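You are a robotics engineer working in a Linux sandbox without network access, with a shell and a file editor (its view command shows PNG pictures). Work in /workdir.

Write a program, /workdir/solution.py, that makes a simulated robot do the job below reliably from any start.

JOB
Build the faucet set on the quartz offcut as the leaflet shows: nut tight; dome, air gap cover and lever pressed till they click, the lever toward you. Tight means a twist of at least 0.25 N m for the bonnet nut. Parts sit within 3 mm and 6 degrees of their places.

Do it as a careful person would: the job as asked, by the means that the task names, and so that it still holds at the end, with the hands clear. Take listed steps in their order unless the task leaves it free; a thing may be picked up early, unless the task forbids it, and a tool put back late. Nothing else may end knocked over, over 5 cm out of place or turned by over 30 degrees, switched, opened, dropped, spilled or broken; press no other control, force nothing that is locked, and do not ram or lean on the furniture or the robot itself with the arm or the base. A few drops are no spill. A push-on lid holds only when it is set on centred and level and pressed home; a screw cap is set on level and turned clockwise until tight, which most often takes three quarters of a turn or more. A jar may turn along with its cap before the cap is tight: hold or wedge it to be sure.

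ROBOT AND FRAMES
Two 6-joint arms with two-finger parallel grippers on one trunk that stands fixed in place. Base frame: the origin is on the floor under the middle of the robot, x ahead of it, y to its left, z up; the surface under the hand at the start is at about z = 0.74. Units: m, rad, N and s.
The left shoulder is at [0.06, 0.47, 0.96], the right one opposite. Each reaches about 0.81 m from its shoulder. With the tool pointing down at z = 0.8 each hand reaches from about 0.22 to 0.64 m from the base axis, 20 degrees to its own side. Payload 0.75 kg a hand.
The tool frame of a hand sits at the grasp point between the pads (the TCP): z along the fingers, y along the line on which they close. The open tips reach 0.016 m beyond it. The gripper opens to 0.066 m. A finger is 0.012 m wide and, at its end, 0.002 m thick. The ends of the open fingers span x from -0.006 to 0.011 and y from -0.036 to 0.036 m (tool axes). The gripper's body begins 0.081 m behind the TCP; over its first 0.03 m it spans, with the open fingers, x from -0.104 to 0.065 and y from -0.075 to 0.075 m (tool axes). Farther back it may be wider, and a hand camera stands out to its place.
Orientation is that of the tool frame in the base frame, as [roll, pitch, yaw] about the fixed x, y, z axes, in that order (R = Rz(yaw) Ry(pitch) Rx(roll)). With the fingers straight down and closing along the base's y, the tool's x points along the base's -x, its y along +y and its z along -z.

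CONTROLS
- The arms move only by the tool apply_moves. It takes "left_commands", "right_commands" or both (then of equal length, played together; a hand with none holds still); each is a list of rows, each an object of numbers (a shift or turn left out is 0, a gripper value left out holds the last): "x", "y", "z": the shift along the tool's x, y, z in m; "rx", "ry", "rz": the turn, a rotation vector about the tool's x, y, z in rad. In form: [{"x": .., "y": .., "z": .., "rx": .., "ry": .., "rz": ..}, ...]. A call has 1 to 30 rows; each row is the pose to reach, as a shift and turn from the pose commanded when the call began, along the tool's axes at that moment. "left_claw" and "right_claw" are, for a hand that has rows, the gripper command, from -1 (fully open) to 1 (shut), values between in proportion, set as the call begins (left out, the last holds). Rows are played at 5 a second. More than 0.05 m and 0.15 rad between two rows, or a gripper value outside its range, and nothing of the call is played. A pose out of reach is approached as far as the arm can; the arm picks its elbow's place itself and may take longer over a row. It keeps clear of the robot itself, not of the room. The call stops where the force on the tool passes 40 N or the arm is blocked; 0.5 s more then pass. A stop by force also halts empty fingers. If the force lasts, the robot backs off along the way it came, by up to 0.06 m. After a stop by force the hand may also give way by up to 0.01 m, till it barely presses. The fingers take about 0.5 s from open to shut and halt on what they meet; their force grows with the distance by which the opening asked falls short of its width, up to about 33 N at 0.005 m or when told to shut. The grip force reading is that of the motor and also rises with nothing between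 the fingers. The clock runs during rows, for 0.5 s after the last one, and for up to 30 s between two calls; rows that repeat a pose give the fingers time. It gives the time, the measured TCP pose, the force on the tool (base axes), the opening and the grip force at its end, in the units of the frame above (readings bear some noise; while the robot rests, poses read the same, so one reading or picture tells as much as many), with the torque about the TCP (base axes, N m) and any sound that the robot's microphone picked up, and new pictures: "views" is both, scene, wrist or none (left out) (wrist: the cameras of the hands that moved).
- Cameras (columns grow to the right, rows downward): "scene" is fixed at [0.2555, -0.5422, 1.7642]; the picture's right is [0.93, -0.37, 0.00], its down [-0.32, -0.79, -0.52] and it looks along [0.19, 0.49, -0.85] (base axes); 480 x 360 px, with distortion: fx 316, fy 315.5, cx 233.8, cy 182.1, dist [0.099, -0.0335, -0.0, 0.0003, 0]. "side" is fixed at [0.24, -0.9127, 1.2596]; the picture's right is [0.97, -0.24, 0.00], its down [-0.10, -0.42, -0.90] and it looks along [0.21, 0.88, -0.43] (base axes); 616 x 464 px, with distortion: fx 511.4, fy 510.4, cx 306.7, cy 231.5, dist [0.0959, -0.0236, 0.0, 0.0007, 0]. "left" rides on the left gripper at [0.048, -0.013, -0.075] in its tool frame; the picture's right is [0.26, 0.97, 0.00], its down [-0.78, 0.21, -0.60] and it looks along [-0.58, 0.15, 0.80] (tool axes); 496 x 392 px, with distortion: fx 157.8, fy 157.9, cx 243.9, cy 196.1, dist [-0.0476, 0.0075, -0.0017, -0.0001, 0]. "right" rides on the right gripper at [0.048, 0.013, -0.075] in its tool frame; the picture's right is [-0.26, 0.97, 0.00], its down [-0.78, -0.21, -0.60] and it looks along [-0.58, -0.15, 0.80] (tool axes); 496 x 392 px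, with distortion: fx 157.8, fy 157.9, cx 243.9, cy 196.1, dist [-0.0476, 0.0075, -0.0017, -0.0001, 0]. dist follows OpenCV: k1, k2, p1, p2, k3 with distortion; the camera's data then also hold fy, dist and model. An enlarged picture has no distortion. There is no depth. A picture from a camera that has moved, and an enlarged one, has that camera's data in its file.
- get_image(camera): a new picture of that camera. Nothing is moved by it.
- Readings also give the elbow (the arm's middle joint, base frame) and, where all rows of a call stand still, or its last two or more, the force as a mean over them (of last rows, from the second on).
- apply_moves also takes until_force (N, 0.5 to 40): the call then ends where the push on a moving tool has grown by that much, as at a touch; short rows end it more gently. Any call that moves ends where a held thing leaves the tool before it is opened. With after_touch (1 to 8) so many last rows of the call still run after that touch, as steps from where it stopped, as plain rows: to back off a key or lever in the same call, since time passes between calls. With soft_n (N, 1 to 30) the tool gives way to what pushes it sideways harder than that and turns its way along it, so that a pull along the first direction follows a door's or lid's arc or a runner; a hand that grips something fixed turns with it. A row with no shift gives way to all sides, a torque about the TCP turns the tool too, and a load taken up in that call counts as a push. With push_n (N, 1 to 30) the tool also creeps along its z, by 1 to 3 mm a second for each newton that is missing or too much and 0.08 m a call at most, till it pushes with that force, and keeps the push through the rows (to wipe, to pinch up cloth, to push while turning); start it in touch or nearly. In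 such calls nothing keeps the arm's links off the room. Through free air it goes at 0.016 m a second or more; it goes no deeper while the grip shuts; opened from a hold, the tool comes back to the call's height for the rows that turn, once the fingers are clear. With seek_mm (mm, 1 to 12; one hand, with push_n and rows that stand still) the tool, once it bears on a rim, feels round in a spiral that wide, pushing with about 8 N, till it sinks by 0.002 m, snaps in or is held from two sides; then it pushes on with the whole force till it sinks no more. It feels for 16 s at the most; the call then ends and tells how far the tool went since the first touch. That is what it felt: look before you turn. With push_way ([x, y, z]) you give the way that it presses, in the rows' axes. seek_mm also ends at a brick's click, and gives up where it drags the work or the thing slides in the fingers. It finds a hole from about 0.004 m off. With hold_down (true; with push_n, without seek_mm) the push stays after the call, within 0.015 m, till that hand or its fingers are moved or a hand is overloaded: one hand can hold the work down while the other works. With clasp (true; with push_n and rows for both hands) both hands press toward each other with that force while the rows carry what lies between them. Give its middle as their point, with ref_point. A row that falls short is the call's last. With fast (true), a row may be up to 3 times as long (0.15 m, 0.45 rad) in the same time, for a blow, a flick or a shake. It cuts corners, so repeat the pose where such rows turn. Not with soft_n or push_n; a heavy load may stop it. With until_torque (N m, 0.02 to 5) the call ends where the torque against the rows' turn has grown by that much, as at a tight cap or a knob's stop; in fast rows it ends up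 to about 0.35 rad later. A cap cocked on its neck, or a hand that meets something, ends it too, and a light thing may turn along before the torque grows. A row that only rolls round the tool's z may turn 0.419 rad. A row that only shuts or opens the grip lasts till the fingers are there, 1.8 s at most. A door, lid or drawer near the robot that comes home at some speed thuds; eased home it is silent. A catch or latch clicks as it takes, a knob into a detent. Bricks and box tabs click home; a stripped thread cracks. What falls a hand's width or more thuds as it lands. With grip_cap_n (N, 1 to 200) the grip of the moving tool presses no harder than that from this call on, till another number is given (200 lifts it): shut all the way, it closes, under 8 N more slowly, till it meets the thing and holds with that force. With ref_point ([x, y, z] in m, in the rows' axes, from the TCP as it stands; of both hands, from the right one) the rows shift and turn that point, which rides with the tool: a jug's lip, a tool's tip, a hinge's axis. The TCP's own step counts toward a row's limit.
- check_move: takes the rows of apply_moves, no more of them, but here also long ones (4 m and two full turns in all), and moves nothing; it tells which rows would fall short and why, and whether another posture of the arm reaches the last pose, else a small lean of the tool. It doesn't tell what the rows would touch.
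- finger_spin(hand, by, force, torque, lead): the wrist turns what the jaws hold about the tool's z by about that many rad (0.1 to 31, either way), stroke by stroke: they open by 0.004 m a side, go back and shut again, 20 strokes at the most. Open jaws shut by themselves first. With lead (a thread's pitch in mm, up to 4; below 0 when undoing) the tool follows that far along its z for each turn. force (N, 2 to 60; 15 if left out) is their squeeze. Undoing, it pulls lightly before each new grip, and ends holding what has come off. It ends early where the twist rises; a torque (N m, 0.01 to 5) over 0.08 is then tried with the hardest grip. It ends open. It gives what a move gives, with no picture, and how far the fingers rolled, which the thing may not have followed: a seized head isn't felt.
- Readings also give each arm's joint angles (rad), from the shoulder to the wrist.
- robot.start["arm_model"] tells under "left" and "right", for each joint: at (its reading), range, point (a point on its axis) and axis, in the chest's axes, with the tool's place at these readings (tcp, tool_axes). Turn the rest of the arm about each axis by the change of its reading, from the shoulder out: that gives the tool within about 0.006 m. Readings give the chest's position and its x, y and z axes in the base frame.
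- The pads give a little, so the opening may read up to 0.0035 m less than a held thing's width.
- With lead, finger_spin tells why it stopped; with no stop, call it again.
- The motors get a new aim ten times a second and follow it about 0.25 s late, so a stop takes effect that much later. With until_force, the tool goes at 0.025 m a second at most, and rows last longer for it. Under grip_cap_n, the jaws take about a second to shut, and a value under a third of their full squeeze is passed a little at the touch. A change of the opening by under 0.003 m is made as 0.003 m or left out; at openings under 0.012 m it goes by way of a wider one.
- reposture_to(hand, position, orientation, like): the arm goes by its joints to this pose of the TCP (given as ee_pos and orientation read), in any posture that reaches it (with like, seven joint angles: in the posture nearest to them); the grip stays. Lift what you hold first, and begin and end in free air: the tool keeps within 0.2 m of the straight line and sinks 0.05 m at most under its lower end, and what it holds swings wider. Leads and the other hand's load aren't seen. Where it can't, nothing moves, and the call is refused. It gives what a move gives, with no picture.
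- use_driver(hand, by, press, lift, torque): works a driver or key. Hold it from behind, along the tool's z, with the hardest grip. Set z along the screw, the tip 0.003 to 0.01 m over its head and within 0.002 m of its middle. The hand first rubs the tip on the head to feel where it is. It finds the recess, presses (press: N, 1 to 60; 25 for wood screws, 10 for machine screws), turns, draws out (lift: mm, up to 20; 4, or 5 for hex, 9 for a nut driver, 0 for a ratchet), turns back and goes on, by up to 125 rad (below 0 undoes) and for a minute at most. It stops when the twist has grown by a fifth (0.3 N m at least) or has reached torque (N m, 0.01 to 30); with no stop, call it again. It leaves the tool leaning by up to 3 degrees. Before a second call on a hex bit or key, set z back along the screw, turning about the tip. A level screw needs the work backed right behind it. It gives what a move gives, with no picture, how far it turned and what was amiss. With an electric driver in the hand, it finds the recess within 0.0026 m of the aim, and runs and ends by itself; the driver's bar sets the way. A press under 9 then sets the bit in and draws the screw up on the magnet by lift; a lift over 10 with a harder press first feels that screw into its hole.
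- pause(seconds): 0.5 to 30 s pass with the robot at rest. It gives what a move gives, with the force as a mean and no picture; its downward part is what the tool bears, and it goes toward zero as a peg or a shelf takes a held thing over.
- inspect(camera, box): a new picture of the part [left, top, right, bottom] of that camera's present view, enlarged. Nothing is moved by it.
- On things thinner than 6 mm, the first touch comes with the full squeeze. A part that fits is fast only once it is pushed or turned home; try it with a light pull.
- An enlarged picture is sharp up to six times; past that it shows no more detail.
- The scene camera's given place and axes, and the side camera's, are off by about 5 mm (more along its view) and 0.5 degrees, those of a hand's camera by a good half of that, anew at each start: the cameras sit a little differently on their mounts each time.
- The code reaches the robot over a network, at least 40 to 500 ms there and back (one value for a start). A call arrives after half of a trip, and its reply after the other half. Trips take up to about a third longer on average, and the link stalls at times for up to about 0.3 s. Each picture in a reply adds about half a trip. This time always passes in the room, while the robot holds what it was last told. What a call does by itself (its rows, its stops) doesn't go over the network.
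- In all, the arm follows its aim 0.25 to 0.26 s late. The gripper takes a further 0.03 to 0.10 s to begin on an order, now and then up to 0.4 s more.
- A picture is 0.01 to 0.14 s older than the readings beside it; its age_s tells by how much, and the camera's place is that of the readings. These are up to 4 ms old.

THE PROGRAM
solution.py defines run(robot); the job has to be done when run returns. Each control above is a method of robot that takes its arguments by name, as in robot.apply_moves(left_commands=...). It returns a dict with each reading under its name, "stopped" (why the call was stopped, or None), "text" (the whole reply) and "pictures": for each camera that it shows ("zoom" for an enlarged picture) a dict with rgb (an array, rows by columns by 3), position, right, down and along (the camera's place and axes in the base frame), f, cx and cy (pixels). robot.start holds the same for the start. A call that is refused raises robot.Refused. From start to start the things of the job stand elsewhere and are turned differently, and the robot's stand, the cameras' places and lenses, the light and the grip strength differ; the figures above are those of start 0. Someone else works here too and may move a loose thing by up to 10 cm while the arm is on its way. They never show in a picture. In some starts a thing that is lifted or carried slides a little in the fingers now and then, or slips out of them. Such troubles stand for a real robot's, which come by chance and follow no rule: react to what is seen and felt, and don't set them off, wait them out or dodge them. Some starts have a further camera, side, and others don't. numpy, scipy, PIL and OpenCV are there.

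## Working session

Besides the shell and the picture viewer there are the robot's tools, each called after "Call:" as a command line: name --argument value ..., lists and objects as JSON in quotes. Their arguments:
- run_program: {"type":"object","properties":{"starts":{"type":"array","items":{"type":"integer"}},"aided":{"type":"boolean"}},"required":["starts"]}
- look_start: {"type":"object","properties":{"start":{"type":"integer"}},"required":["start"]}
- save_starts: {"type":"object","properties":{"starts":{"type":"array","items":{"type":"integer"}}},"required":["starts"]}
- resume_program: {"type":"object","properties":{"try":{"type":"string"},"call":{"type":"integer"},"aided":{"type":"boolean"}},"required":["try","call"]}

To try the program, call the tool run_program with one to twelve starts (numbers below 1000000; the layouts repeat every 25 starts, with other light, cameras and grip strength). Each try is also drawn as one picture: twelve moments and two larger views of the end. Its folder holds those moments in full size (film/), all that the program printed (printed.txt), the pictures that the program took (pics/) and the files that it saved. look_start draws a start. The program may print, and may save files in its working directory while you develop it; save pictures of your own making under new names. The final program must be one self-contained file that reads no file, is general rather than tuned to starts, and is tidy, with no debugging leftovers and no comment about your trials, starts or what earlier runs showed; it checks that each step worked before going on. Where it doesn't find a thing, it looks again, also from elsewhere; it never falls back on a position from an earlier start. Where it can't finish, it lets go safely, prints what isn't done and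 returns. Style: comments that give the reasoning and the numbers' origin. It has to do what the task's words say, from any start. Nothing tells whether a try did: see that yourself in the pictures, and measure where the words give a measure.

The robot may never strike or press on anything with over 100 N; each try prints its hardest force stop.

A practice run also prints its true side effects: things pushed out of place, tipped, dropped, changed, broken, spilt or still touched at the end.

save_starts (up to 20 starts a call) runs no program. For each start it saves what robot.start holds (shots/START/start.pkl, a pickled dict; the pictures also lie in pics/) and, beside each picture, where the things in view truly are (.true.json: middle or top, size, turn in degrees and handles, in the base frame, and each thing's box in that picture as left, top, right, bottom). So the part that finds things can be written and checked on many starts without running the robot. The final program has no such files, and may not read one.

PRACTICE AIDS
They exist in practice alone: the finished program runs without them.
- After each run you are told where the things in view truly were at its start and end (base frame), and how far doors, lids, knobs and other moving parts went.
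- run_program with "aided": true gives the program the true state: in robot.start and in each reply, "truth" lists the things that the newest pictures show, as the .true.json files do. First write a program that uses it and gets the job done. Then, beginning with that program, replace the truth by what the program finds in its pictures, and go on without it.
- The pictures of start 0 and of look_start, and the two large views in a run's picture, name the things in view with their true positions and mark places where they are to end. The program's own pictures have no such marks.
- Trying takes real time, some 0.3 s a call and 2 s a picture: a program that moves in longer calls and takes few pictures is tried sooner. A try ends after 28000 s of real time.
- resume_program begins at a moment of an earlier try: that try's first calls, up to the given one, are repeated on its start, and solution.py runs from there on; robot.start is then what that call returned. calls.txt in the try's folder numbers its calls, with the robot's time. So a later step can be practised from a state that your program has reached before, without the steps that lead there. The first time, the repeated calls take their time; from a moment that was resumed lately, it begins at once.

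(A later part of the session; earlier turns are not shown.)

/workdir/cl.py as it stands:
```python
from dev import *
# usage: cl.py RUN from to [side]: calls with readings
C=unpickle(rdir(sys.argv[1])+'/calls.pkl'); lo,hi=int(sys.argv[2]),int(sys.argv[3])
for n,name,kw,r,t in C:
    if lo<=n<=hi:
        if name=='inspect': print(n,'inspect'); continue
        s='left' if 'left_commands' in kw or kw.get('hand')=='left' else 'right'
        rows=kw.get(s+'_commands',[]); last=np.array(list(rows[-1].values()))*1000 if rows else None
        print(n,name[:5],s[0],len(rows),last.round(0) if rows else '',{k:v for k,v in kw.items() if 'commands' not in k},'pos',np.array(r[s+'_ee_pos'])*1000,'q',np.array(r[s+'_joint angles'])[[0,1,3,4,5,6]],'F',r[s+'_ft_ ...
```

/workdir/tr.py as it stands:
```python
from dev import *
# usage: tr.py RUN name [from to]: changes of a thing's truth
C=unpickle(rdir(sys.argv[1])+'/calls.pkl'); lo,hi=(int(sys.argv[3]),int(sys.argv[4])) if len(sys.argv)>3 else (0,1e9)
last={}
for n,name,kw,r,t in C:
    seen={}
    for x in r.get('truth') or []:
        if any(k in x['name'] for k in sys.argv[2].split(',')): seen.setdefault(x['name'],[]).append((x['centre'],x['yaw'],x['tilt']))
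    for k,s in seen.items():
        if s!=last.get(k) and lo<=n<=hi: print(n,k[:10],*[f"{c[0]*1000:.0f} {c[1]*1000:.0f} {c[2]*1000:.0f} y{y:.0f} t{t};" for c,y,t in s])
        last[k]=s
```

Call:
run_program --starts '[188,178,183,185,191,187,181,184,194,182,186]' --aided true

```text
start 188: the program ran to its end; ended at 1846 s after 808 calls; force stops 0; side effects: none; picture: runs/020_start188/film.png
truly, at the start (base frame, m): base ring middle [0.45, 0.2, 0.764], turned -90.0 degrees; bearing ring middle [0.45, 0.285, 0.762], turned -90.0 degrees; swivel spout middle [0.688, 0.231, 0.784], turned -79.0 degrees; bearing ring middle [0.45, 0.37, 0.762], turned -90.0 degrees; faucet cartridge middle [0.389, -0.07, 0.788], turned -13.0 degrees; soap pump middle [0.585, -0.447, 0.755], turned -109.0 degrees; bonnet nut middle [0.384, -0.16, 0.764], turned -159.0 degrees; dome cover middle [0.436, -0.362, 0.759], turned -173.0 degrees; faucet lever middle [0.568, -0.267, 0.77], turned 5.0 degrees; air gap cover middle [0.737, -0.292, 0.762], turned 90.0 degrees; quartz offcut middle [0.525, -0.015, 0.817], turned -90.0 degrees; faucet kit board middle [0.535, -0.015, 0.769], turned -90.0 degrees
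truly, at the end (base frame, m): base ring middle [0.524, -0.016, 0.812], turned -45.0 degrees; bearing ring middle [0.525, -0.016, 0.819], turned 10.0 degrees; swivel spout middle [0.44, -0.017, 0.862], turned -90.0 degrees; bearing ring middle [0.524, -0.016, 0.872], turned -164.0 degrees; faucet cartridge middle [0.522, -0.017, 0.895], turned -90.0 degrees; soap pump middle [0.496, -0.111, 0.822], turned -90.0 degrees; bonnet nut middle [0.524, -0.016, 0.887], turned -95.0 degrees; dome cover middle [0.524, -0.016, 0.906], turned 177.0 degrees; faucet lever middle [0.485, -0.017, 0.932], turned -90.0 degrees; air gap cover middle [0.524, 0.079, 0.836], turned -25.0 degrees; polishing cloth middle [0.499, 0.525, 0.766], its own corners [[0.557, 0.601, 0.744], [0.515, 0.505, 0.742], [0.404, 0.599, 0.744], [0.6, 0.477, 0.751]], 21% lying open; purple t-shirt middle [0.489, -0.611, 0.782], its own corners (two of the hem, then the upper outer ends) [[0.495, -0.702, 0.743], [0.469, -0.598, 0.742], [0.616, -0.689, 0.752], [0.428, -0.677, 0.741]], the middle of its top edge [0.519, -0.498, 0.744], 12% lying open
The faucet set is built.

start 178: the program ran to its end; ended at 1548 s after 844 calls; force stops 0; side effects: none; picture: runs/020_start178/film.png
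truly, at the start (base frame, m): base ring middle [0.45, 0.2, 0.764], turned -90.0 degrees; bearing ring middle [0.45, 0.285, 0.762], turned -90.0 degrees; swivel spout middle [0.684, 0.267, 0.771], turned -114.0 degrees; bearing ring middle [0.45, 0.37, 0.762], turned -90.0 degrees; faucet cartridge middle [0.411, -0.157, 0.788], turned -70.0 degrees; soap pump middle [0.651, -0.448, 0.758], turned 80.0 degrees; bonnet nut middle [0.364, -0.259, 0.761], turned 76.0 degrees; dome cover middle [0.413, -0.366, 0.759], turned -157.0 degrees; faucet lever middle [0.638, -0.238, 0.772], turned 40.0 degrees; air gap cover middle [0.544, -0.425, 0.778], turned 95.0 degrees; quartz offcut middle [0.525, -0.015, 0.817], turned -90.0 degrees; faucet kit board middle [0.535, -0.015, 0.769], turned -90.0 degrees
truly, at the end (base frame, m): base ring middle [0.519, -0.018, 0.812], turned -167.0 degrees; bearing ring middle [0.519, -0.019, 0.872], turned -159.0 degrees; swivel spout middle [0.436, -0.016, 0.862], turned -92.0 degrees; bearing ring middle [0.519, -0.019, 0.819], turned -167.0 degrees; faucet cartridge middle [0.518, -0.019, 0.895], turned -91.0 degrees; soap pump middle [0.489, -0.113, 0.822], turned -91.0 degrees; bonnet nut middle [0.52, -0.019, 0.887], turned -64.0 degrees; dome cover middle [0.52, -0.019, 0.906], turned -70.0 degrees; faucet lever middle [0.48, -0.019, 0.932], turned -91.0 degrees; air gap cover middle [0.523, 0.076, 0.836], turned -18.0 degrees; purple t-shirt middle [0.487, -0.608, 0.784], its own corners (two of the hem, then the upper outer ends) [[0.495, -0.702, 0.743], [0.469, -0.598, 0.742], [0.616, -0.689, 0.752], [0.428, -0.677, 0.741]], the middle of its top edge [0.519, -0.498, 0.745], 12% lying open; polishing cloth middle [0.499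, 0.525, 0.766], its own corners [[0.557, 0.601, 0.744], [0.515, 0.505, 0.742], [0.404, 0.599, 0.744], [0.6, 0.477, 0.751]], 21% lying open
The faucet set is built.

start 183: the program ran to its end; ended at 3082 s after 1619 calls; force stops 0; side effects: none; picture: runs/020_start183/film.png
truly, at the start (base frame, m): base ring middle [0.45, 0.2, 0.764], turned -90.0 degrees; bearing ring middle [0.45, 0.285, 0.762], turned -90.0 degrees; swivel spout middle [0.637, 0.329, 0.773], turned 71.0 degrees; bearing ring middle [0.45, 0.37, 0.762], turned -90.0 degrees; faucet cartridge middle [0.315, -0.245, 0.758], turned 90.0 degrees; soap pump middle [0.589, -0.432, 0.771], turned 71.0 degrees; bonnet nut middle [0.361, -0.119, 0.76], turned -88.0 degrees; dome cover middle [0.41, -0.441, 0.759], turned 70.0 degrees; faucet lever middle [0.605, -0.23, 0.775], turned -90.0 degrees; air gap cover middle [0.654, -0.433, 0.778], turned 127.0 degrees; quartz offcut middle [0.525, -0.015, 0.817], turned -90.0 degrees; faucet kit board middle [0.535, -0.015, 0.769], turned -90.0 degrees
truly, at the end (base frame, m): base ring middle [0.524, -0.015, 0.812], turned -12.0 degrees; bearing ring middle [0.524, -0.016, 0.872], turned -83.0 degrees; swivel spout middle [0.441, -0.011, 0.862], turned -93.0 degrees; bearing ring middle [0.524, -0.015, 0.819], turned -62.0 degrees; faucet cartridge middle [0.522, -0.016, 0.895], turned -89.0 degrees; soap pump middle [0.698, -0.165, 0.762], turned -73.0 degrees; bonnet nut middle [0.524, -0.016, 0.887], turned -173.0 degrees; dome cover middle [0.524, -0.015, 0.906], turned 162.0 degrees; faucet lever middle [0.485, -0.016, 0.932], turned -89.0 degrees; air gap cover middle [0.524, 0.079, 0.836], turned 165.0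 degrees; polishing cloth middle [0.499, 0.525, 0.766], its own corners [[0.557, 0.601, 0.744], [0.515, 0.505, 0.742], [0.404, 0.599, 0.744], [0.6, 0.477, 0.751]], 21% lying open; purple t-shirt middle [0.486, -0.605, 0.775], its own corners (two of the hem, then the upper outer ends) [[0.495, -0.703, 0.742], [0.467, -0.598, 0.742], [0.618, -0.686, 0.752], [0.427, -0.679, 0.741]], the middle of its top edge [0.52, -0.497, 0.744], 12% lying open
Stopped: the soap pump isn't to be found.
Not done: soap pump

start 185: the program ran to its end; ended at 1610 s after 847 calls; force stops 0; side effects: none; picture: runs/020_start185/film.png
truly, at the start (base frame, m): base ring middle [0.45, 0.2, 0.764], turned -90.0 degrees; bearing ring middle [0.45, 0.285, 0.762], turned -90.0 degrees; swivel spout middle [0.652, 0.267, 0.778], turned -3.0 degrees; bearing ring middle [0.45, 0.37, 0.762], turned -90.0 degrees; faucet cartridge middle [0.399, -0.128, 0.788], turned -146.0 degrees; soap pump middle [0.507, -0.32, 0.762], turned -138.0 degrees; bonnet nut middle [0.368, -0.279, 0.762], turned -86.0 degrees; dome cover middle [0.398, -0.446, 0.759], turned 50.0 degrees; faucet lever middle [0.605, -0.23, 0.775], turned -90.0 degrees; air gap cover middle [0.602, -0.492, 0.763], turned 179.0 degrees; quartz offcut middle [0.525, -0.015, 0.817], turned -90.0 degrees; faucet kit board middle [0.535, -0.015, 0.769], turned -90.0 degrees
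truly, at the end (base frame, m): base ring middle [0.519, -0.016, 0.812], turned -58.0 degrees; bearing ring middle [0.52, -0.016, 0.819], turned -151.0 degrees; swivel spout middle [0.435, -0.017, 0.862], turned -89.0 degrees; bearing ring middle [0.518, -0.016, 0.872], turned 61.0 degrees; faucet cartridge middle [0.517, -0.016, 0.895], turned -88.0 degrees; soap pump middle [0.494, -0.112, 0.822], turned -89.0 degrees; bonnet nut middle [0.519, -0.016, 0.887], turned 129.0 degrees; dome cover middle [0.519, -0.016, 0.906], turned 151.0 degrees; faucet lever middle [0.48, -0.018, 0.932], turned -88.0 degrees; air gap cover middle [0.517, 0.079, 0.836], turned 176.0 degrees; purple t-shirt middle [0.487, -0.608, 0.784], its own corners (two of the hem, then the upper outer ends) [[0.495, -0.702, 0.743], [0.469, -0.598, 0.742], [0.616, -0.689, 0.752], [0.428, -0.677, 0.741]], the middle of its top edge [0.519, -0.498, 0.745], 12% lying open; polishing cloth middle [0.499, 0.525, 0.766], its own corners [[0.557, 0.601, 0.744], [0.515, 0.505, 0.742], [0.404, 0.599, 0.744], [0.6, 0.477, 0.751]], 21% lying open
The faucet set is built.

start 191: the program ran to its end; ended at 1549 s after 805 calls; force stops 0; side effects: none; picture: runs/020_start191/film.png
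truly, at the start (base frame, m): base ring middle [0.45, 0.1, 0.764], turned -90.0 degrees; bearing ring middle [0.45, 0.185, 0.762], turned -90.0 degrees; swivel spout middle [0.65, 0.157, 0.778], turned 170.0 degrees; bearing ring middle [0.45, 0.27, 0.762], turned -90.0 degrees; faucet cartridge middle [0.381, -0.189, 0.788], turned 110.0 degrees; soap pump middle [0.626, -0.363, 0.764], turned -124.0 degrees; bonnet nut middle [0.482, -0.386, 0.764], turned -169.0 degrees; dome cover middle [0.404, -0.541, 0.759], turned -176.0 degrees; faucet lever middle [0.651, -0.256, 0.77], turned 10.0 degrees; air gap cover middle [0.622, -0.592, 0.763], turned -170.0 degrees; quartz offcut middle [0.525, -0.115, 0.817], turned -90.0 degrees; faucet kit board middle [0.535, -0.115, 0.769], turned -90.0 degrees
truly, at the end (base frame, m): base ring middle [0.524, -0.115, 0.812], turned -135.0 degrees; bearing ring middle [0.525, -0.115, 0.819], turned -178.0 degrees; swivel spout middle [0.441, -0.115, 0.862], turned -90.0 degrees; bearing ring middle [0.524, -0.115, 0.872], turned -169.0 degrees; faucet cartridge middle [0.523, -0.116, 0.895], turned -91.0 degrees; soap pump middle [0.496, -0.211, 0.822], turned -88.0 degrees; bonnet nut middle [0.525, -0.115, 0.887], turned -32.0 degrees; dome cover middle [0.525, -0.115, 0.906], turned -42.0 degrees; faucet lever middle [0.486, -0.115, 0.932], turned -90.0 degrees; air gap cover middle [0.525, -0.02, 0.836], turned -109.0 degrees; polishing cloth middle [0.499, 0.425, 0.766], its own corners [[0.557, 0.501, 0.744], [0.515, 0.405, 0.742], [0.404, 0.499, 0.744], [0.6, 0.377, 0.751]], 21% lying open; purple t-shirt middle [0.488, -0.707, 0.782], its own corners (two of the hem, then the upper outer ends) [[0.495, -0.802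, 0.743], [0.469, -0.698, 0.742], [0.618, -0.788, 0.752], [0.428, -0.777, 0.741]], the middle of its top edge [0.519, -0.598, 0.744], 12% lying open
The faucet set is built.

start 187: the program ran to its end; ended at 1881 s after 993 calls; force stops 0; side effects: none; picture: runs/020_start187/film.png
truly, at the start (base frame, m): base ring middle [0.45, 0.25, 0.764], turned -90.0 degrees; bearing ring middle [0.45, 0.335, 0.762], turned -90.0 degrees; swivel spout middle [0.635, 0.331, 0.778], turned -173.0 degrees; bearing ring middle [0.45, 0.42, 0.762], turned -90.0 degrees; faucet cartridge middle [0.309, -0.024, 0.759], turned 93.0 degrees; soap pump middle [0.676, -0.276, 0.762], turned -17.0 degrees; bonnet nut middle [0.363, -0.252, 0.761], turned 98.0 degrees; dome cover middle [0.475, -0.408, 0.758], turned 153.0 degrees; faucet lever middle [0.605, -0.18, 0.775], turned -90.0 degrees; air gap cover middle [0.609, -0.383, 0.778], turned -78.0 degrees; quartz offcut middle [0.525, 0.035, 0.817], turned -90.0 degrees; faucet kit board middle [0.535, 0.035, 0.769], turned -90.0 degrees
truly, at the end (base frame, m): base ring middle [0.525, 0.035, 0.812], turned -151.0 degrees; bearing ring middle [0.525, 0.035, 0.819], turned 0.0 degrees; swivel spout middle [0.44, 0.035, 0.862], turned -90.0 degrees; bearing ring middle [0.524, 0.034, 0.872], turned -5.0 degrees; faucet cartridge middle [0.523, 0.035, 0.895], turned -89.0 degrees; soap pump middle [0.496, -0.061, 0.822], turned -89.0 degrees; bonnet nut middle [0.524, 0.035, 0.887], turned -45.0 degrees; dome cover middle [0.524, 0.035, 0.906], turned -86.0 degrees; faucet lever middle [0.485, 0.034, 0.932], turned -89.0 degrees; air gap cover middle [0.525, 0.13, 0.836], turned 120.0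 degrees; purple t-shirt middle [0.487, -0.558, 0.784], its own corners (two of the hem, then the upper outer ends) [[0.495, -0.652, 0.743], [0.469, -0.548, 0.742], [0.616, -0.639, 0.752], [0.428, -0.627, 0.741]], the middle of its top edge [0.519, -0.448, 0.745], 12% lying open; polishing cloth middle [0.499, 0.575, 0.766], its own corners [[0.557, 0.651, 0.744], [0.515, 0.555, 0.742], [0.404, 0.649, 0.744], [0.6, 0.527, 0.751]], 21% lying open
The faucet set is built.

start 181: the program ran to its end; ended at 2163 s after 1059 calls; force stops 0; side effects: none; picture: runs/020_start181/film.png
truly, at the start (base frame, m): base ring middle [0.45, 0.25, 0.764], turned -90.0 degrees; bearing ring middle [0.45, 0.335, 0.762], turned -90.0 degrees; swivel spout middle [0.595, 0.333, 0.795], turned 180.0 degrees; bearing ring middle [0.45, 0.42, 0.762], turned -90.0 degrees; faucet cartridge middle [0.277, -0.177, 0.759], turned 102.0 degrees; soap pump middle [0.649, -0.378, 0.761], turned 156.0 degrees; bonnet nut middle [0.416, -0.108, 0.764], turned 61.0 degrees; dome cover middle [0.477, -0.327, 0.759], turned 87.0 degrees; faucet lever middle [0.605, -0.179, 0.77], turned 93.0 degrees; air gap cover middle [0.561, -0.355, 0.778], turned 8.0 degrees; quartz offcut middle [0.525, 0.035, 0.817], turned -90.0 degrees; faucet kit board middle [0.535, 0.035, 0.769], turned -90.0 degrees
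truly, at the end (base frame, m): base ring middle [0.523, 0.034, 0.812], turned -150.0 degrees; bearing ring middle [0.522, 0.034, 0.872], turned -179.0 degrees; swivel spout middle [0.439, 0.033, 0.862], turned -89.0 degrees; bearing ring middle [0.523, 0.034, 0.819], turned -150.0 degrees; faucet cartridge middle [0.521, 0.035, 0.895], turned -91.0 degrees; soap pump middle [0.495, -0.061, 0.822], turned -88.0 degrees; bonnet nut middle [0.523, 0.035, 0.887], turned 75.0 degrees; dome cover middle [0.523, 0.035, 0.906], turned -167.0 degrees; faucet lever middle [0.484, 0.035, 0.932], turned -91.0 degrees; air gap cover middle [0.523, 0.13, 0.836], turned -131.0 degrees; purple t-shirt middle [0.487, -0.558, 0.783], its own corners (two of the hem, then the upper outer ends) [[0.495, -0.652, 0.743], [0.469, -0.548, 0.742], [0.616, -0.639, 0.752], [0.428, -0.627, 0.741]], the middle of its top edge [0.519, -0.448, 0.745], 12% lying open; polishing cloth middle [0.499, 0.575, 0.766], its own corners [[0.557, 0.651, 0.744], [0.515, 0.555, 0.742], [0.404, 0.649, 0.744], [0.6, 0.527, 0.751]], 21% lying open
The faucet set is built.

start 184: the program ran to its end; ended at 1499 s after 699 calls; force stops 0; side effects: none; picture: runs/020_start184/film.png
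truly, at the start (base frame, m): base ring middle [0.45, 0.1, 0.764], turned -90.0 degrees; bearing ring middle [0.45, 0.185, 0.762], turned -90.0 degrees; swivel spout middle [0.629, 0.246, 0.773], turned 76.0 degrees; bearing ring middle [0.45, 0.27, 0.762], turned -90.0 degrees; faucet cartridge middle [0.402, -0.284, 0.788], turned 134.0 degrees; soap pump middle [0.541, -0.428, 0.762], turned 92.0 degrees; bonnet nut middle [0.357, -0.362, 0.759], turned 8.0 degrees; dome cover middle [0.383, -0.487, 0.759], turned -115.0 degrees; faucet lever middle [0.605, -0.33, 0.775], turned -90.0 degrees; air gap cover middle [0.685, -0.413, 0.778], turned 22.0 degrees; quartz offcut middle [0.525, -0.115, 0.817], turned -90.0 degrees; faucet kit board middle [0.535, -0.115, 0.769], turned -90.0 degrees
truly, at the end (base frame, m): base ring middle [0.524, -0.115, 0.812], turned -136.0 degrees; bearing ring middle [0.524, -0.116, 0.872], turned 175.0 degrees; swivel spout middle [0.441, -0.115, 0.862], turned -90.0 degrees; bearing ring middle [0.525, -0.116, 0.819], turned -103.0 degrees; faucet cartridge middle [0.522, -0.116, 0.895], turned -92.0 degrees; soap pump middle [0.496, -0.21, 0.822], turned -90.0 degrees; bonnet nut middle [0.525, -0.116, 0.887], turned -159.0 degrees; dome cover middle [0.525, -0.116, 0.906], turned -28.0 degrees; faucet lever middle [0.485, -0.115, 0.932], turned -92.0 degrees; air gap cover middle [0.525, -0.021, 0.836], turned 36.0 degrees; polishing cloth middle [0.499, 0.425, 0.766], its own corners [[0.557, 0.501, 0.744], [0.515, 0.405, 0.742], [0.404, 0.499, 0.744], [0.6, 0.377, 0.751]], 21% lying open; purple t-shirt middle [0.487, -0.708, 0.784], its own corners (two of the hem, then the upper outer ends) [[0.495, -0.802, 0.743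], [0.469, -0.698, 0.742], [0.616, -0.789, 0.752], [0.428, -0.777, 0.741]], the middle of its top edge [0.519, -0.598, 0.745], 12% lying open
The faucet set is built.

start 194: the program ran to its end; ended at 1715 s after 828 calls; force stops 0; side effects: none; picture: runs/020_start194/film.png
truly, at the start (base frame, m): base ring middle [0.45, 0.2, 0.764], turned -90.0 degrees; bearing ring middle [0.45, 0.285, 0.762], turned -90.0 degrees; swivel spout middle [0.557, 0.349, 0.773], turned 166.0 degrees; bearing ring middle [0.45, 0.37, 0.762], turned -90.0 degrees; faucet cartridge middle [0.387, -0.026, 0.788], turned 100.0 degrees; soap pump middle [0.59, -0.327, 0.762], turned -49.0 degrees; bonnet nut middle [0.392, -0.132, 0.764], turned 150.0 degrees; dome cover middle [0.361, -0.358, 0.755], turned -80.0 degrees; faucet lever middle [0.56, -0.217, 0.77], turned 99.0 degrees; air gap cover middle [0.542, -0.383, 0.778], turned 94.0 degrees; quartz offcut middle [0.525, -0.015, 0.817], turned -90.0 degrees; faucet kit board middle [0.535, -0.015, 0.769], turned -90.0 degrees
truly, at the end (base frame, m): base ring middle [0.522, -0.016, 0.812], turned -165.0 degrees; bearing ring middle [0.523, -0.016, 0.819], turned -59.0 degrees; swivel spout middle [0.438, -0.018, 0.862], turned -89.0 degrees; bearing ring middle [0.522, -0.016, 0.872], turned -167.0 degrees; faucet cartridge middle [0.52, -0.016, 0.895], turned -89.0 degrees; soap pump middle [0.496, -0.112, 0.822], turned -90.0 degrees; bonnet nut middle [0.522, -0.016, 0.887], turned 83.0 degrees; dome cover middle [0.522, -0.016, 0.906], turned 170.0 degrees; faucet lever middle [0.483, -0.017, 0.932], turned -89.0 degrees; air gap cover middle [0.52, 0.079, 0.836], turned 4.0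 degrees; purple t-shirt middle [0.487, -0.608, 0.784], its own corners (two of the hem, then the upper outer ends) [[0.495, -0.702, 0.743], [0.469, -0.598, 0.742], [0.616, -0.689, 0.752], [0.428, -0.677, 0.741]], the middle of its top edge [0.519, -0.498, 0.745], 12% lying open; polishing cloth middle [0.499, 0.525, 0.766], its own corners [[0.557, 0.601, 0.744], [0.515, 0.505, 0.742], [0.404, 0.599, 0.744], [0.6, 0.477, 0.751]], 21% lying open
The faucet set is built.

start 182: the program ran to its end; ended at 1845 s after 993 calls; force stops 0; side effects: none; picture: runs/020_start182/film.png
truly, at the start (base frame, m): base ring middle [0.5, 0.15, 0.764], turned -90.0 degrees; bearing ring middle [0.5, 0.235, 0.762], turned -90.0 degrees; swivel spout middle [0.712, 0.219, 0.773], turned 87.0 degrees; bearing ring middle [0.5, 0.32, 0.762], turned -90.0 degrees; faucet cartridge middle [0.459, -0.042, 0.788], turned -153.0 degrees; soap pump middle [0.678, -0.464, 0.762], turned -176.0 degrees; bonnet nut middle [0.526, -0.35, 0.764], turned 83.0 degrees; dome cover middle [0.413, -0.379, 0.755], turned 148.0 degrees; faucet lever middle [0.685, -0.267, 0.77], turned 12.0 degrees; air gap cover middle [0.581, -0.494, 0.778], turned -21.0 degrees; quartz offcut middle [0.575, -0.065, 0.817], turned -90.0 degrees; faucet kit board middle [0.585, -0.065, 0.769], turned -90.0 degrees
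truly, at the end (base frame, m): base ring middle [0.56, -0.072, 0.812], turned 117.0 degrees; bearing ring middle [0.561, -0.072, 0.819], turned -162.0 degrees; swivel spout middle [0.476, -0.064, 0.861], turned -95.0 degrees; bearing ring middle [0.732, -0.075, 0.754], turned 158.0 degrees; faucet cartridge middle [0.558, -0.072, 0.895], turned -95.0 degrees; soap pump middle [0.523, -0.164, 0.822], turned -95.0 degrees; bonnet nut middle [0.56, -0.072, 0.887], turned 2.0 degrees; dome cover middle [0.56, -0.072, 0.906], turned -113.0 degrees; faucet lever middle [0.521, -0.069, 0.932], turned -95.0 degrees; air gap cover middle [0.568, 0.023, 0.836], turned -139.0 degrees; polishing cloth middle [0.549, 0.475, 0.766], its own corners [[0.607, 0.551, 0.744], [0.565, 0.455, 0.742], [0.454, 0.549, 0.744], [0.65, 0.427, 0.751]], 21% lying open; purple t-shirt middle [0.537, -0.658, 0.784], its own corners (two of the hem, then the upper outer ends) [[0.545, -0.752, 0.743], [0.519, -0.648, 0.742], [0.666, -0.739, 0.752], [0.478, -0.727, 0.741]], the middle of its top edge [0.569, -0.548, 0.745], 12% lying open
The faucet set is built.

start 186: the program ran to its end; ended at 1641 s after 771 calls; force stops 0; side effects: none; picture: runs/020_start186/film.png
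truly, at the start (base frame, m): base ring middle [0.45, 0.1, 0.764], turned -90.0 degrees; bearing ring middle [0.45, 0.185, 0.762], turned -90.0 degrees; swivel spout middle [0.611, 0.188, 0.778], turned 52.0 degrees; bearing ring middle [0.45, 0.27, 0.762], turned -90.0 degrees; faucet cartridge middle [0.407, -0.154, 0.788], turned 0.0 degrees; soap pump middle [0.69, -0.549, 0.757], turned 158.0 degrees; bonnet nut middle [0.368, -0.401, 0.762], turned 92.0 degrees; dome cover middle [0.448, -0.438, 0.759], turned -108.0 degrees; faucet lever middle [0.644, -0.236, 0.77], turned -16.0 degrees; air gap cover middle [0.65, -0.475, 0.778], turned -61.0 degrees; quartz offcut middle [0.525, -0.115, 0.817], turned -90.0 degrees; faucet kit board middle [0.535, -0.115, 0.769], turned -90.0 degrees
truly, at the end (base frame, m): base ring middle [0.524, -0.114, 0.812], turned 115.0 degrees; bearing ring middle [0.523, -0.114, 0.872], turned -151.0 degrees; swivel spout middle [0.44, -0.113, 0.862], turned -90.0 degrees; bearing ring middle [0.524, -0.114, 0.819], turned 176.0 degrees; faucet cartridge middle [0.522, -0.115, 0.895], turned -89.0 degrees; soap pump middle [0.512, -0.183, 0.822], turned -157.0 degrees; bonnet nut middle [0.523, -0.114, 0.887], turned -91.0 degrees; dome cover middle [0.523, -0.114, 0.906], turned -158.0 degrees; faucet lever middle [0.485, -0.115, 0.932], turned -89.0 degrees; air gap cover middle [0.524, -0.019, 0.836], turned -110.0 degrees; polishing cloth middle [0.499, 0.425, 0.766], its own corners [[0.557, 0.501, 0.744], [0.515, 0.405, 0.742], [0.404, 0.499, 0.744], [0.6, 0.377, 0.751]], 21% lying open; purple t-shirt middle [0.487, -0.708, 0.784], its own corners (two of the hem, then the upper outer ends) [[0.495, -0.802, 0.743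], [0.469, -0.698, 0.742], [0.616, -0.789, 0.752], [0.428, -0.777, 0.741]], the middle of its top edge [0.519, -0.598, 0.745], 12% lying open
The faucet set is built.
```

```bash
cd /workdir; cp -r src old/src_020; for r in runs/020_*; do echo "== $r"; grep -E "TROUBLE|wiggled|thud" $r/notes.txt | cut -c1-130 | awk '{k=$2 $3 $4 $5 $6 $7; if (k==p) {n++} else {if(n) print "   (+" n " same)"; n=0; print}; p=k} END {if(n) print "   (+" n " same)"}'; done
```

```text
== runs/020_start178
[563] TROUBLE what=the lever has been moved
[597] wiggled stalls=1 before=123.18 after=109.43
[764] TROUBLE what=the soap pump isn't where it was
   (+1 same)
== runs/020_start181
[337] TROUBLE what=stopped in row 4 (left hand): the held thing left the tool; the commanded pose is now the measured one
[394] TROUBLE what=the hand doesn't get to the nut
   (+1 same)
== runs/020_start182
[323] TROUBLE what=the cartridge has shifted in the fingers
[371] TROUBLE what=the nut isn't where it was
[605] TROUBLE what=no grip brings the dome to its seat
   (+1 same)
[693] TROUBLE what=stopped in row 11 (right hand): the held thing left the tool; the commanded pose is now the measured one
[886] wiggled stalls=1 before=-8.92 after=-13.22
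[893] wiggled stalls=2 before=-13.57 after=-21.01
[895] TROUBLE what=the soap pump has shifted in the fingers
[915] wiggled stalls=1 before=10.02 after=10.42
[920] wiggled stalls=2 before=10.31 after=-3.99
== runs/020_start183
[284] TROUBLE what=the nut isn't where it was
[725] TROUBLE what=the hand doesn't get to the soap pump
[768] TROUBLE what=the soap pump isn't on its post
[845] TROUBLE what=the soap pump isn't to be found
   (+10 same)
== runs/020_start184
== runs/020_start185
[172] wiggled stalls=1 before=50.83 after=44.72
[179] wiggled stalls=2 before=40.04 after=29.16
[631] wiggled stalls=1 before=119.57 after=119.53
[638] wiggled stalls=2 before=119.50 after=112.26
[645] wiggled stalls=3 before=112.20 after=106.84
[780] TROUBLE what=the soap pump isn't where it was
== runs/020_start186
[82] TROUBLE what=stopped in row 6 (right hand): the held thing left the tool; the commanded pose is now the measured one
[106] TROUBLE what=stopped in row 5 (right hand): the held thing left the tool; the commanded pose is now the measured one
[125] TROUBLE what=the hand doesn't get to the base ring
[279] wiggled stalls=1 before=29.96 after=17.88
[716] wiggled stalls=1 before=10.40 after=4.47
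== runs/020_start187
[258] wiggled stalls=1 before=73.39 after=69.06
== runs/020_start188
[540] TROUBLE what=the dome isn't where it was
[770] wiggled stalls=1 before=7.75 after=-4.88
== runs/020_start191
[264] wiggled stalls=1 before=74.41 after=68.98
[591] wiggled stalls=1 before=121.41 after=121.26
[598] wiggled stalls=2 before=123.69 after=115.06
[606] wiggled stalls=3 before=114.08 after=109.73
[719] wiggled stalls=1 before=10.80 after=3.95
== runs/020_start194
[584] wiggled stalls=1 before=120.42 after=120.39
[591] wiggled stalls=2 before=120.54 after=115.16
[599] wiggled stalls=3 before=115.97 after=107.43
```

```bash
cd /workdir; r=020_start182; awk -F'[][]' '$2>=255 && $2<=375' runs/$r/notes.txt | cut -c1-175; timeout 100 python tr.py $r bearing,cart,quartz 255 380
```

```text
[256] #90 sight spout ev=7.61 like=0.99 off=[  0.6   0.2   0.5   3.5 -14.2   1.1]
[259] at grasp off=[-0.6 -0.8 -0.6 -8.   2.1  6.2]
[260] gripped width=20.70 wanted=20.00 force=10.00
[266] #91 seat spout ev=12.10 slab=[ 0.2 -0.3 -0.5 -0.7 -0.2  2. ]
[268] #92 seat spout ev=14.12 slab=[-0.6  0.3 -0.7  0.1  1.4 -0.2]
[268] #93 mounted spout ev=12.81 T=[ 1.6  0.5 11.9  0.3 -0.7 -0.1]
[268] #94 mounted spout ev=12.81 T=[ 1.6  0.5 11.9  0.3 -0.7 -0.1]
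[268] CHECKPOINT done2 clock=537.50 cpu=184.08 MB=321
[273]    found shape=BEARING_RING like=1.60 ev=24.05 next=[] T=[-74.2 384.2 -46.2   0.1   0. ]
[273] #95 identify missing=[]
[273] #96 identify missing=[]
[273]    plan legs=[(left  57 58 [0.00 0.00] 45 1.40 0.90)]
[275] #97 sight upper bearing ring ev=16.37 like=1.53 off=[-0.1 -0.4  0.  -9.6  2.3 -2.9]
[277] #98 sight upper bearing ring ev=21.25 like=1.50 off=[ 0.1 -0.4  0.2  1.5  1.7  2.4]
[280] at grasp off=[ 0.4  0.5 -0.9  1.9 -4.9 -1. ]
[281] gripped width=50.80 wanted=54.00 force=32.40
[283] #99 held upper bearing ring ev=9.81 off=[  0.2   0.2  -1.  -14.6  -6.4  23.6] w=50.80
[283]    plan legs=[(left  58 57 [0.00 0.00] 45 0.00 1.00)]
[285] #100 held upper bearing ring ev=5.30 off=[-0.6  0.7  1.6 -3.5 -9.4  2.5] w=50.80
[285] #101 seat upper bearing ring ev=14.97 slab=[ 0.2 -0.1  0.1  0.5 -1.2  5. ]
[288] settled off=[ 0.1 -0.2 -1.  -3.3 -0.2  1.8]
[289] down z=76.00 off=[-0.8  0.3 -0.1 -7.3  2.8  1. ] F=[ 0.1 -2.   3.7]
[290] down z=72.00 off=[ 1.   0.5  2.3  7.3 -7.9 -0.1] F=[-5.6 10.3  4.3]
[291] down z=68.00 off=[ 1.9  0.3  0.8  1.6 -4.9 -2.5] F=[ 0.  -0.2  5.5]
[292] #102 held upper bearing ring ev=5.29 off=[ 0.4 -0.4 -1.3  1.9 -4.3 -6.1] w=50.80
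[292] #103 seat upper bearing ring ev=10.55 slab=[ 0.2  0.1 -0.4 -0.8 -3.3 -0.9]
[293] down z=68.71 off=[ 1.9  0.7 -0.  -5.4 -9.2 -6.7] F=[ 19.  -21.3  -6.7]
[298] #104 seat upper bearing ring ev=13.67 slab=[-0.   0.2  0.2 -2.4  5.4 -4.5]
[300] #105 seat upper bearing ring ev=14.39 slab=[-0.3 -0.9 -0.5  1.9  4.1  3. ]
[300] #106 mounted upper bearing ring ev=11.36 T=[ 0.3  0.  62.1 -0.9 -1.3 45.5]
[300] #107 mounted upper bearing ring ev=11.36 T=[ 0.3  0.  62.1 -0.9 -1.3 45.5]
[300] CHECKPOINT done3 clock=597.70 cpu=192.53 MB=324
[304]    found shape=CARTRIDGE like=1.36 ev=13.24 next=[0.83 0.88] T=[-115.7   23.8  -18.2    0.2  -67.6]
[304] #108 identify missing=[]
[304] #109 identify missing=[]
[306]    found shape=CARTRIDGE like=1.45 ev=12.29 next=[1.04 0.85] T=[-116.3   24.   -18.3    0.1  -63.1]
[306] #110 identify missing=[]
[306]    plan legs=[(left  57 58 [0.00 0.00] 0 0.70 1.20)]
[309] #111 sight cartridge ev=12.82 like=1.43 off=[  1.1   0.3  -0.6  -4.2   2.4 -16.1]
[311] #112 sight cartridge ev=16.81 like=1.44 off=[ 0.2  0.3 -0.  -0.3 -0.4  2.5]
[318] at grasp off=[-0.5 -0.5 -0.1  0.2  5.1 -2.3]
[319] gripped width=23.70 wanted=24.90 force=33.60
[321] #113 held cartridge ev=14.22 off=[ 1.  -0.1 -0.4 -6.6  7.4  1.3] w=23.70
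[321]    plan legs=[(left  57 58 [0.00 0.00] 0 0.00 1.20)]
[323] #114 held cartridge ev=10.12 off=[  8.   -1.1 -30.9 -64.8 647.4 -36.2] w=23.50
[323] #115 seat cartridge ev=8.59 slab=[ 0.2 -0.3 -0.2  0.1  2.8  0.3]
[323] TROUBLE what=the cartridge has shifted in the fingers
[327] #116 held cartridge ev=14.84 off=[ 0.   0.  -0.4  2.   6.9 -1.2] w=23.50
[329] #117 held cartridge ev=15.26 off=[-0.1 -0.1  0.   2.5 -2.4  0.7] w=23.50
[331] put off=[ 0.7 -0.1  0.2  1.8 -6.6 -5.3]
[337]    found shape=CARTRIDGE like=1.36 ev=19.03 next=[0.86 0.96 0.82] T=[-218.4  101.3  -48.4   89.5  -43.8]
[337] #118 identify missing=[]
[337] #119 identify missing=[]
[337]    plan legs=[(left  19 70 [0.00 0.00] 0 0.50 1.10)]
[339] #120 sight cartridge ev=15.98 like=1.43 off=[ 0.1  0.2 -0.7 -0.8 -1.5  3. ]
[341] #121 sight cartridge ev=19.37 like=1.43 off=[ 0.2 -0.1  1.1 11.4 -8.2 -1.2]
[343] at grasp off=[ 0.5 -0.7  0.5 -5.6 -1.3  8.5]
[344] gripped width=23.70 wanted=24.90 force=32.70
[346] #122 held cartridge ev=16.02 off=[  0.7  -1.3  -0.   -7.5   3.9 -49.8] w=23.70
[346]    plan legs=[(left  19 70 [0.00 0.00] 0 0.00 1.20)]
[348] #123 held cartridge ev=8.73 off=[ -0.1   0.2   0.6 -11.5 -14.4   1.7] w=23.70
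[348] #124 seat cartridge ev=5.27 slab=[ 0.3  0.6 -0.4  3.8  1.8  0.6]
[349] settled off=[ 0.1 -0.8  0.2 -6.7  1.4 -1.9]
[350] down z=76.00 off=[ 0.8  1.  -2.1  4.8  4.2  5.7] F=[ 1.2 -1.2  3.5]
[351] down z=72.00 off=[-0.9  1.  -4.2  5.7  4.3 -1.9] F=[ 2.4 -2.3  2. ]
[352] down z=68.00 off=[-0.2  0.6 -1.7 -2.4  5.8  2.3] F=[-10.1  11.6   3.8]
[353] #125 held cartridge ev=6.79 off=[ 0.6 -0.  -1.2  0.8 20.9  1. ] w=23.70
[353] #126 seat cartridge ev=7.84 slab=[-0.1 -0.7 -1.  -1.1  1.2 -2. ]
[354] down z=58.50 off=[-0.3  0.5 -0.6 -4.5  2.8 -0.2] F=[ 0.3 -1.5  3.4]
[355] down z=49.00 off=[-0.1  0.5  1.8 -1.6  4.1 -1.8] F=[-5.4  7.6  5.5]
[356] press N=6.00 z=107.91 F=[ 3.9 -6.3  3.5] w=23.70
[357] press N=12.00 z=107.61 F=[ 1.8 -2.9 10.4] w=23.70
[363] #127 seat cartridge ev=13.29 slab=[-1.   1.4 -0.4 -2.1  2.  -2.4]
[365] #128 seat cartridge ev=10.14 slab=[-0.2  0.1 -0.5 -1.6  2.6  3.3]
[365] #129 mounted cartridge ev=17.91 T=[ 0.2 -0.9 52.2  0.1 -0.2 -0. ]
[365] #130 mounted cartridge ev=17.91 T=[ 0.2 -0.9 52.2  0.1 -0.2 -0. ]
[365] CHECKPOINT done4 clock=722.40 cpu=212.30 MB=324
[369]    found shape=NUT like=1.69 ev=38.05 next=[] T=[ -49.4 -285.9  -41.9    0.7 -116.2]
[369] #131 identify missing=[]
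[369] #132 identify missing=[]
[369]    plan legs=[(right  36 37 [0.00 0.00] 165 0.20 0.20)]
[371] #133 sight nut ev=0.83 like=0.04 off=[ 2.   0.7 -0.5 12.9 -6.3  0.5]
[371] TROUBLE what=the nut isn't where it was
261 bearing ri 575 -65 819 y-158 t2; 500 320 762 y-90 t0;
261 faucet car 459 -42 788 y-154 t0;
263 bearing ri 576 -65 819 y-158 t0; 500 320 762 y-90 t0;
281 bearing ri 576 -65 819 y-158 t0; 500 319 763 y-91 t2;
282 bearing ri 576 -65 819 y-158 t0; 498 319 790 y-91 t1;
284 bearing ri 576 -65 819 y-158 t0; 573 -67 902 y-46 t0;
286 bearing ri 576 -65 819 y-158 t0; 572 -65 887 y-46 t1;
287 bearing ri 576 -65 819 y-158 t0; 572 -64 888 y-46 t1;
288 bearing ri 576 -65 819 y-158 t0; 573 -65 890 y-46 t1;
289 bearing ri 576 -65 819 y-158 t0; 572 -65 886 y-46 t1;
290 bearing ri 576 -65 819 y-158 t0; 574 -65 884 y-46 t1;
291 bearing ri 576 -65 820 y-158 t2; 574 -65 879 y-46 t1;
293 bearing ri 575 -65 819 y-159 t2; 575 -65 878 y-46 t0;
294 bearing ri 575 -65 819 y-159 t0; 575 -65 872 y-46 t2;
319 faucet car 459 -42 789 y-153 t0;
320 faucet car 456 -40 813 y-154 t1;
322 bearing ri 575 -65 819 y-154 t0; 750 -75 767 y154 t150;
322 faucet car 565 -60 932 y-92 t38;
323 bearing ri 575 -65 819 y-154 t0; 740 -76 758 y164 t172;
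324 bearing ri 575 -65 819 y-154 t0; 732 -75 754 y158 t180;
324 faucet car 565 -61 933 y-92 t38;
325 faucet car 566 -60 941 y-91 t38;
326 faucet car 564 -59 930 y-92 t39;
328 faucet car 365 54 809 y163 t39;
330 faucet car 368 53 784 y163 t39;
331 faucet car 370 52 779 y163 t39;
332 faucet car 356 35 759 y137 t90;
344 faucet car 356 34 759 y140 t90;
345 faucet car 354 34 785 y140 t90;
347 faucet car 572 -69 933 y-90 t1;
349 faucet car 574 -67 926 y-90 t0;
350 faucet car 575 -65 919 y-90 t1;
351 faucet car 573 -65 913 y-90 t1;
352 faucet car 574 -65 911 y-90 t0;
354 faucet car 573 -66 903 y-90 t2;
355 faucet car 574 -66 896 y-90 t2;
357 faucet car 573 -66 896 y-90 t1;
358 faucet car 574 -66 896 y-90 t1;
359 faucet car 573 -65 895 y-90 t0;
```

```bash
cd /workdir; r=020_start182; timeout 100 python tr.py $r spout,quartz 300 1000 | head -60; timeout 60 python cl.py $r 319 324 | cut -c1-200;  awk -F'[][]' '$2>=590 && $2<=720' runs/$r/notes.txt | grep -v "identify\|down z" | cut -c1-175
```

```text
322 swivel spo 493 -82 862 y-78 t1;
539 swivel spo 487 -82 862 y-81 t1;
539 quartz off 569 -69 817 y-92 t0;
566 swivel spo 487 -83 862 y-81 t1;
572 swivel spo 479 -82 862 y-83 t1;
572 quartz off 562 -73 817 y-95 t0;
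645 swivel spo 479 -82 862 y-84 t1;
802 swivel spo 478 -82 862 y-84 t1;
802 quartz off 561 -73 817 y-95 t0;
803 swivel spo 478 -82 862 y-83 t1;
803 quartz off 561 -72 817 y-95 t0;
804 quartz off 560 -72 817 y-95 t0;
882 swivel spo 478 -81 862 y-83 t1;
885 swivel spo 477 -81 862 y-84 t1;
887 swivel spo 477 -79 862 y-85 t1;
889 swivel spo 477 -80 862 y-85 t1;
892 swivel spo 477 -79 862 y-85 t1;
893 swivel spo 477 -78 862 y-86 t2;
894 swivel spo 477 -77 862 y-87 t2;
896 swivel spo 477 -76 862 y-87 t2;
907 swivel spo 476 -76 862 y-87 t2;
943 swivel spo 476 -75 862 y-87 t2;
945 swivel spo 476 -75 862 y-88 t2;
982 swivel spo 477 -64 863 y-95 t1;
983 swivel spo 476 -64 861 y-95 t2;
319 apply l 4 [0. 0. 0. 0. 0. 0.] {'grip_cap_n': 200, 'left_claw': 1.0} pos [465.6 -35.3 812.3] q [ 0.681  0.969  1.187  1.363  0.782 -1.881] F [3.9, -2.0, -1.0] M [-0.06, 0.08, -0.09] w 0.0237  []
320 apply l 5 [-16.  -6. -13.  21.  17.  -8.] {} pos [462.6 -33.7 836.2] q [ 0.681  0.913  1.204  1.311  0.799 -1.817] F [13.1, -9.9, -7.7] M [-0.03, -0.12, 0.11] w 0.0237  []
321 inspect
322 apply l 14 [-103.  111.  -35. -919.  -20. -581.] {} pos [570.5 -59.  950.4] q [ 0.88   0.922  0.777 -0.59   0.527  0.74 ] F [-7.9, 11.7, -0.2] M [0.13, 0.07, 0.04] w 0.0235  []
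323 inspect
324 apply l 2 [ 3.  0.  1. -1.  7.  2.] {} pos [570.6 -59.9 951.1] q [ 0.88   0.923  0.777 -0.593  0.524  0.744] F [1.6, -1.5, 1.6] M [0.18, 0.03, 0.08] w 0.0235  []
[590] gripped width=51.10 wanted=52.70 force=33.00
[591] twist yaw=137.51 M=[-78. -30.  86.] nut=[([562. -73. 887.] 3.00 0)] slab=[([562. -73. 817.] -95.00 0)]
[592] twist yaw=136.91 M=[-92. -28.  83.] nut=[([562. -73. 887.] 3.00 0)] slab=[([562. -73. 817.] -95.00 0)]
[593] twist yaw=136.20 M=[-32. -40. 108.] nut=[([562. -73. 887.] 2.00 0)] slab=[([562. -73. 817.] -95.00 0)]
[599] #193 seat nut ev=12.88 slab=[ -0.1   0.2  -0.6   0.3   0.7 -30.3]
[601] #194 seat nut ev=13.84 slab=[ -0.4  -0.9  -0.9   2.5   3.7 -12.7]
[601] #195 mounted nut ev=26.47 T=[   0.4   -0.1   66.4   -0.    -1.1 -105. ]
[601] #196 mounted nut ev=26.47 T=[   0.4   -0.1   66.4   -0.    -1.1 -105. ]
[601] CHECKPOINT done5 clock=1176.10 cpu=239.72 MB=324
[605]    found shape=DOME like=1.20 ev=17.91 next=[] T=[-120.2 -318.9  -51.5   18.4   15.5]
[605] TROUBLE what=no grip brings the dome to its seat
[612]    found shape=DOME like=1.19 ev=17.54 next=[] T=[-120.7 -319.   -51.5   18.7 -170.3]
[612] TROUBLE what=no grip brings the dome to its seat
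[619]    found shape=DOME like=1.18 ev=16.80 next=[] T=[-120.7 -319.1  -50.9   18.5 -165.3]
[619]    plan legs=[(right  33 29 [0.00 0.00] -59 0.90 3.70)]
[619]    plan legs=[(right  33 29 [0.00 0.00] -59 0.90 3.70)]
[621] #203 sight dome ev=13.33 like=1.31 off=[ 0.7  0.  -1.4  7.1  3.1  9.6]
[623] #204 sight dome ev=17.46 like=1.34 off=[-0.1 -0.   0.3 -1.3 -4.7 -2.3]
[630] at grasp off=[ 0.6  1.9  2.2 -7.8  7.7  5.3]
[631] gripped width=50.70 wanted=52.40 force=32.60
[633] #205 held dome ev=11.74 off=[  0.2   0.8   1.  -45.9  -4.6 -25.9] w=50.70
[633]    plan legs=[(right  33 30 [0.00 0.00] -75 0.00 4.30)]
[633]    plan legs=[(right  33 30 [0.00 0.00] -75 0.00 4.30)]
[635] #206 held dome ev=10.07 off=[ 0.1 -0.7  0.3 27.4 14.3 16.8] w=50.30
[635] #207 seat dome ev=7.27 slab=[-0.1  0.9  0.3  0.4 -0.   0.5]
[638] #208 held dome ev=9.74 off=[ 0.  -0.  -0.3 17.4 -6.   9.9] w=50.30
[638] #209 seat dome ev=8.08 slab=[-0.   0.3 -0.1 -1.   1.6  1.7]
[642] settled off=[-0.1 -0.8 -3.3 -4.   7.  -2.4]
[646] #210 held dome ev=8.32 off=[-0.2  0.1  0.4 -9.6  2.8 -5.2] w=50.10
[646] #211 seat dome ev=9.09 slab=[-0.2 -0.3  0.  -0.5 -0.7  1.1]
[648] press N=6.00 z=107.04 F=[ 9.9 10.7  8. ] w=50.00
[649] press N=12.00 z=106.57 F=[4.4 2.6 8.8] w=49.60
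[650] press N=18.00 z=106.47 F=[16.2 13.9 15.2] w=49.60
[651] press N=24.00 z=106.08 F=[20.5 18.7 21.1] w=49.60
[656] #212 seat dome ev=10.98 slab=[-0.8 -0.2  0.3 -1.9  7.1 -1. ]
[658] #213 seat dome ev=11.02 slab=[ 0.5 -0.2 -0.4  5.   1.8 -0.8]
[658] #214 mounted dome ev=17.94 T=[  0.2  -0.1  92.1  -0.5   0.2 -75.3]
[658] #215 mounted dome ev=17.94 T=[  0.2  -0.1  92.1  -0.5   0.2 -75.3]
[660] #216 sight dome ev=12.42 like=0.92 off=[-0.3  0.1  0.2  1.5  4.  36.7]
[662] #217 sight dome ev=13.40 like=1.02 off=[-0.  -0.3  0.  -0.1 -2.1 12.1]
[666] at grasp off=[ 0.3  0.6  0.1 -0.4 -0.3  5. ]
[668] press N=8 z=123.43 F=[6.5 6.5 6.6] w=33.00
[669] press N=16 z=123.09 F=[ 0.2  0.8 12.9] w=33.00
[670]    -> stopped=None heard=snap
[670] press N=24 z=121.79 F=[ 3.5  3.9 19.6] w=33.00
[674] #218 seat dome ev=11.72 slab=[-0.9  0.8 -1.   0.1  4.2  1.8]
[676] #219 seat dome ev=11.53 slab=[ 0.3 -0.6 -0.4  1.2 -1.8 -8.3]
[676] #220 mounted dome ev=17.40 T=[  0.2   0.   91.2  -0.5   0.5 -71.6]
[676] #221 mounted dome ev=17.40 T=[  0.2   0.   91.2  -0.5   0.5 -71.6]
[676] CHECKPOINT done6 clock=1295.20 cpu=257.60 MB=324
[680]    found shape=LEVER like=1.19 ev=21.71 next=[] T=[ 140.9 -180.2  -38.1    0.5  108.3]
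[680]    plan legs=[(right makeshift 30 29 [-100.00 -279.00] -90 2.40 1.50) (right  29 29 [0.00 0.00] 0 1.00 1.30)]
[683] #224 sight lever ev=14.72 like=1.35 off=[ 0.3  2.2 -1.8  3.8 19.8  1.8]
[685] #225 sight lever ev=14.41 like=1.24 off=[ -1.   -0.2   0.3 -29.7  28.8 -16.4]
[688] at grasp off=[ 0.5  0.3 -0.1 -0.9  0.1  3.9]
[689] gripped width=18.10 wanted=16.20 force=33.00
[691] #226 held lever ev=11.50 off=[  1.3   0.4  -1.2  21.5 -31.  -68.3] w=18.10
[691]    plan legs=[(right makeshift 26 27 [-100.00 -279.00] -90 0.00 1.50) (right  29 29 [0.00 0.00] 0 1.00 1.30)]
[693]    -> stopped=stopped in row 11 (right hand): the held thing left the tool; the commanded pose is now the measured one heard=None
[693] TROUBLE what=stopped in row 11 (right hand): the held thing left the tool; the commanded pose is now the measured one
[700]    found shape=LEVER like=1.37 ev=17.59 next=[1.11 1.05] T=[ -96.8 -233.6  -45.3   21.5  -98.8]
[700]    plan legs=[(right  49 29 [0.00 0.00] 0 1.20 1.30)]
[700]    plan legs=[(right  49 29 [0.00 0.00] 0 1.20 1.30)]
[703] #229 sight lever ev=8.28 like=1.27 off=[-0.6  0.2 -0.8 24.8  0.2  7.6]
[705] #230 sight lever ev=10.18 like=1.30 off=[ -0.4  -0.3  -0.2 -14.1 -15.3  -2.8]
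[707] at grasp off=[ 0.   0.4  0.3 -2.6  1.   1.8]
[708] gripped width=37.00 wanted=39.00 force=32.90
[710] #231 held lever ev=10.98 off=[ -1.5  -0.8   1.4  25.5 -25.8  13.7] w=37.00
[710]    plan legs=[(right  49 28 [0.00 0.00] 0 0.00 1.10)]
[712] #232 held lever ev=11.48 off=[-0.4  0.1  0.9  7.7  1.  -7.1] w=37.00
[712] #233 seat lever ev=7.35 slab=[-0.3  0.2 -0.2 -0.1 -0.5 -3.2]
[716] settled off=[-1.9 -1.6 -5.1 -8.9  9.4  4. ]
[720] #234 held lever ev=11.20 off=[ -1.5  -0.6   1.3  12.1 -60.8  -0.4] w=37.00
[720] #235 seat lever ev=7.71 slab=[-0.7 -0.1 -0.4 -2.5  2.   5.2]
```

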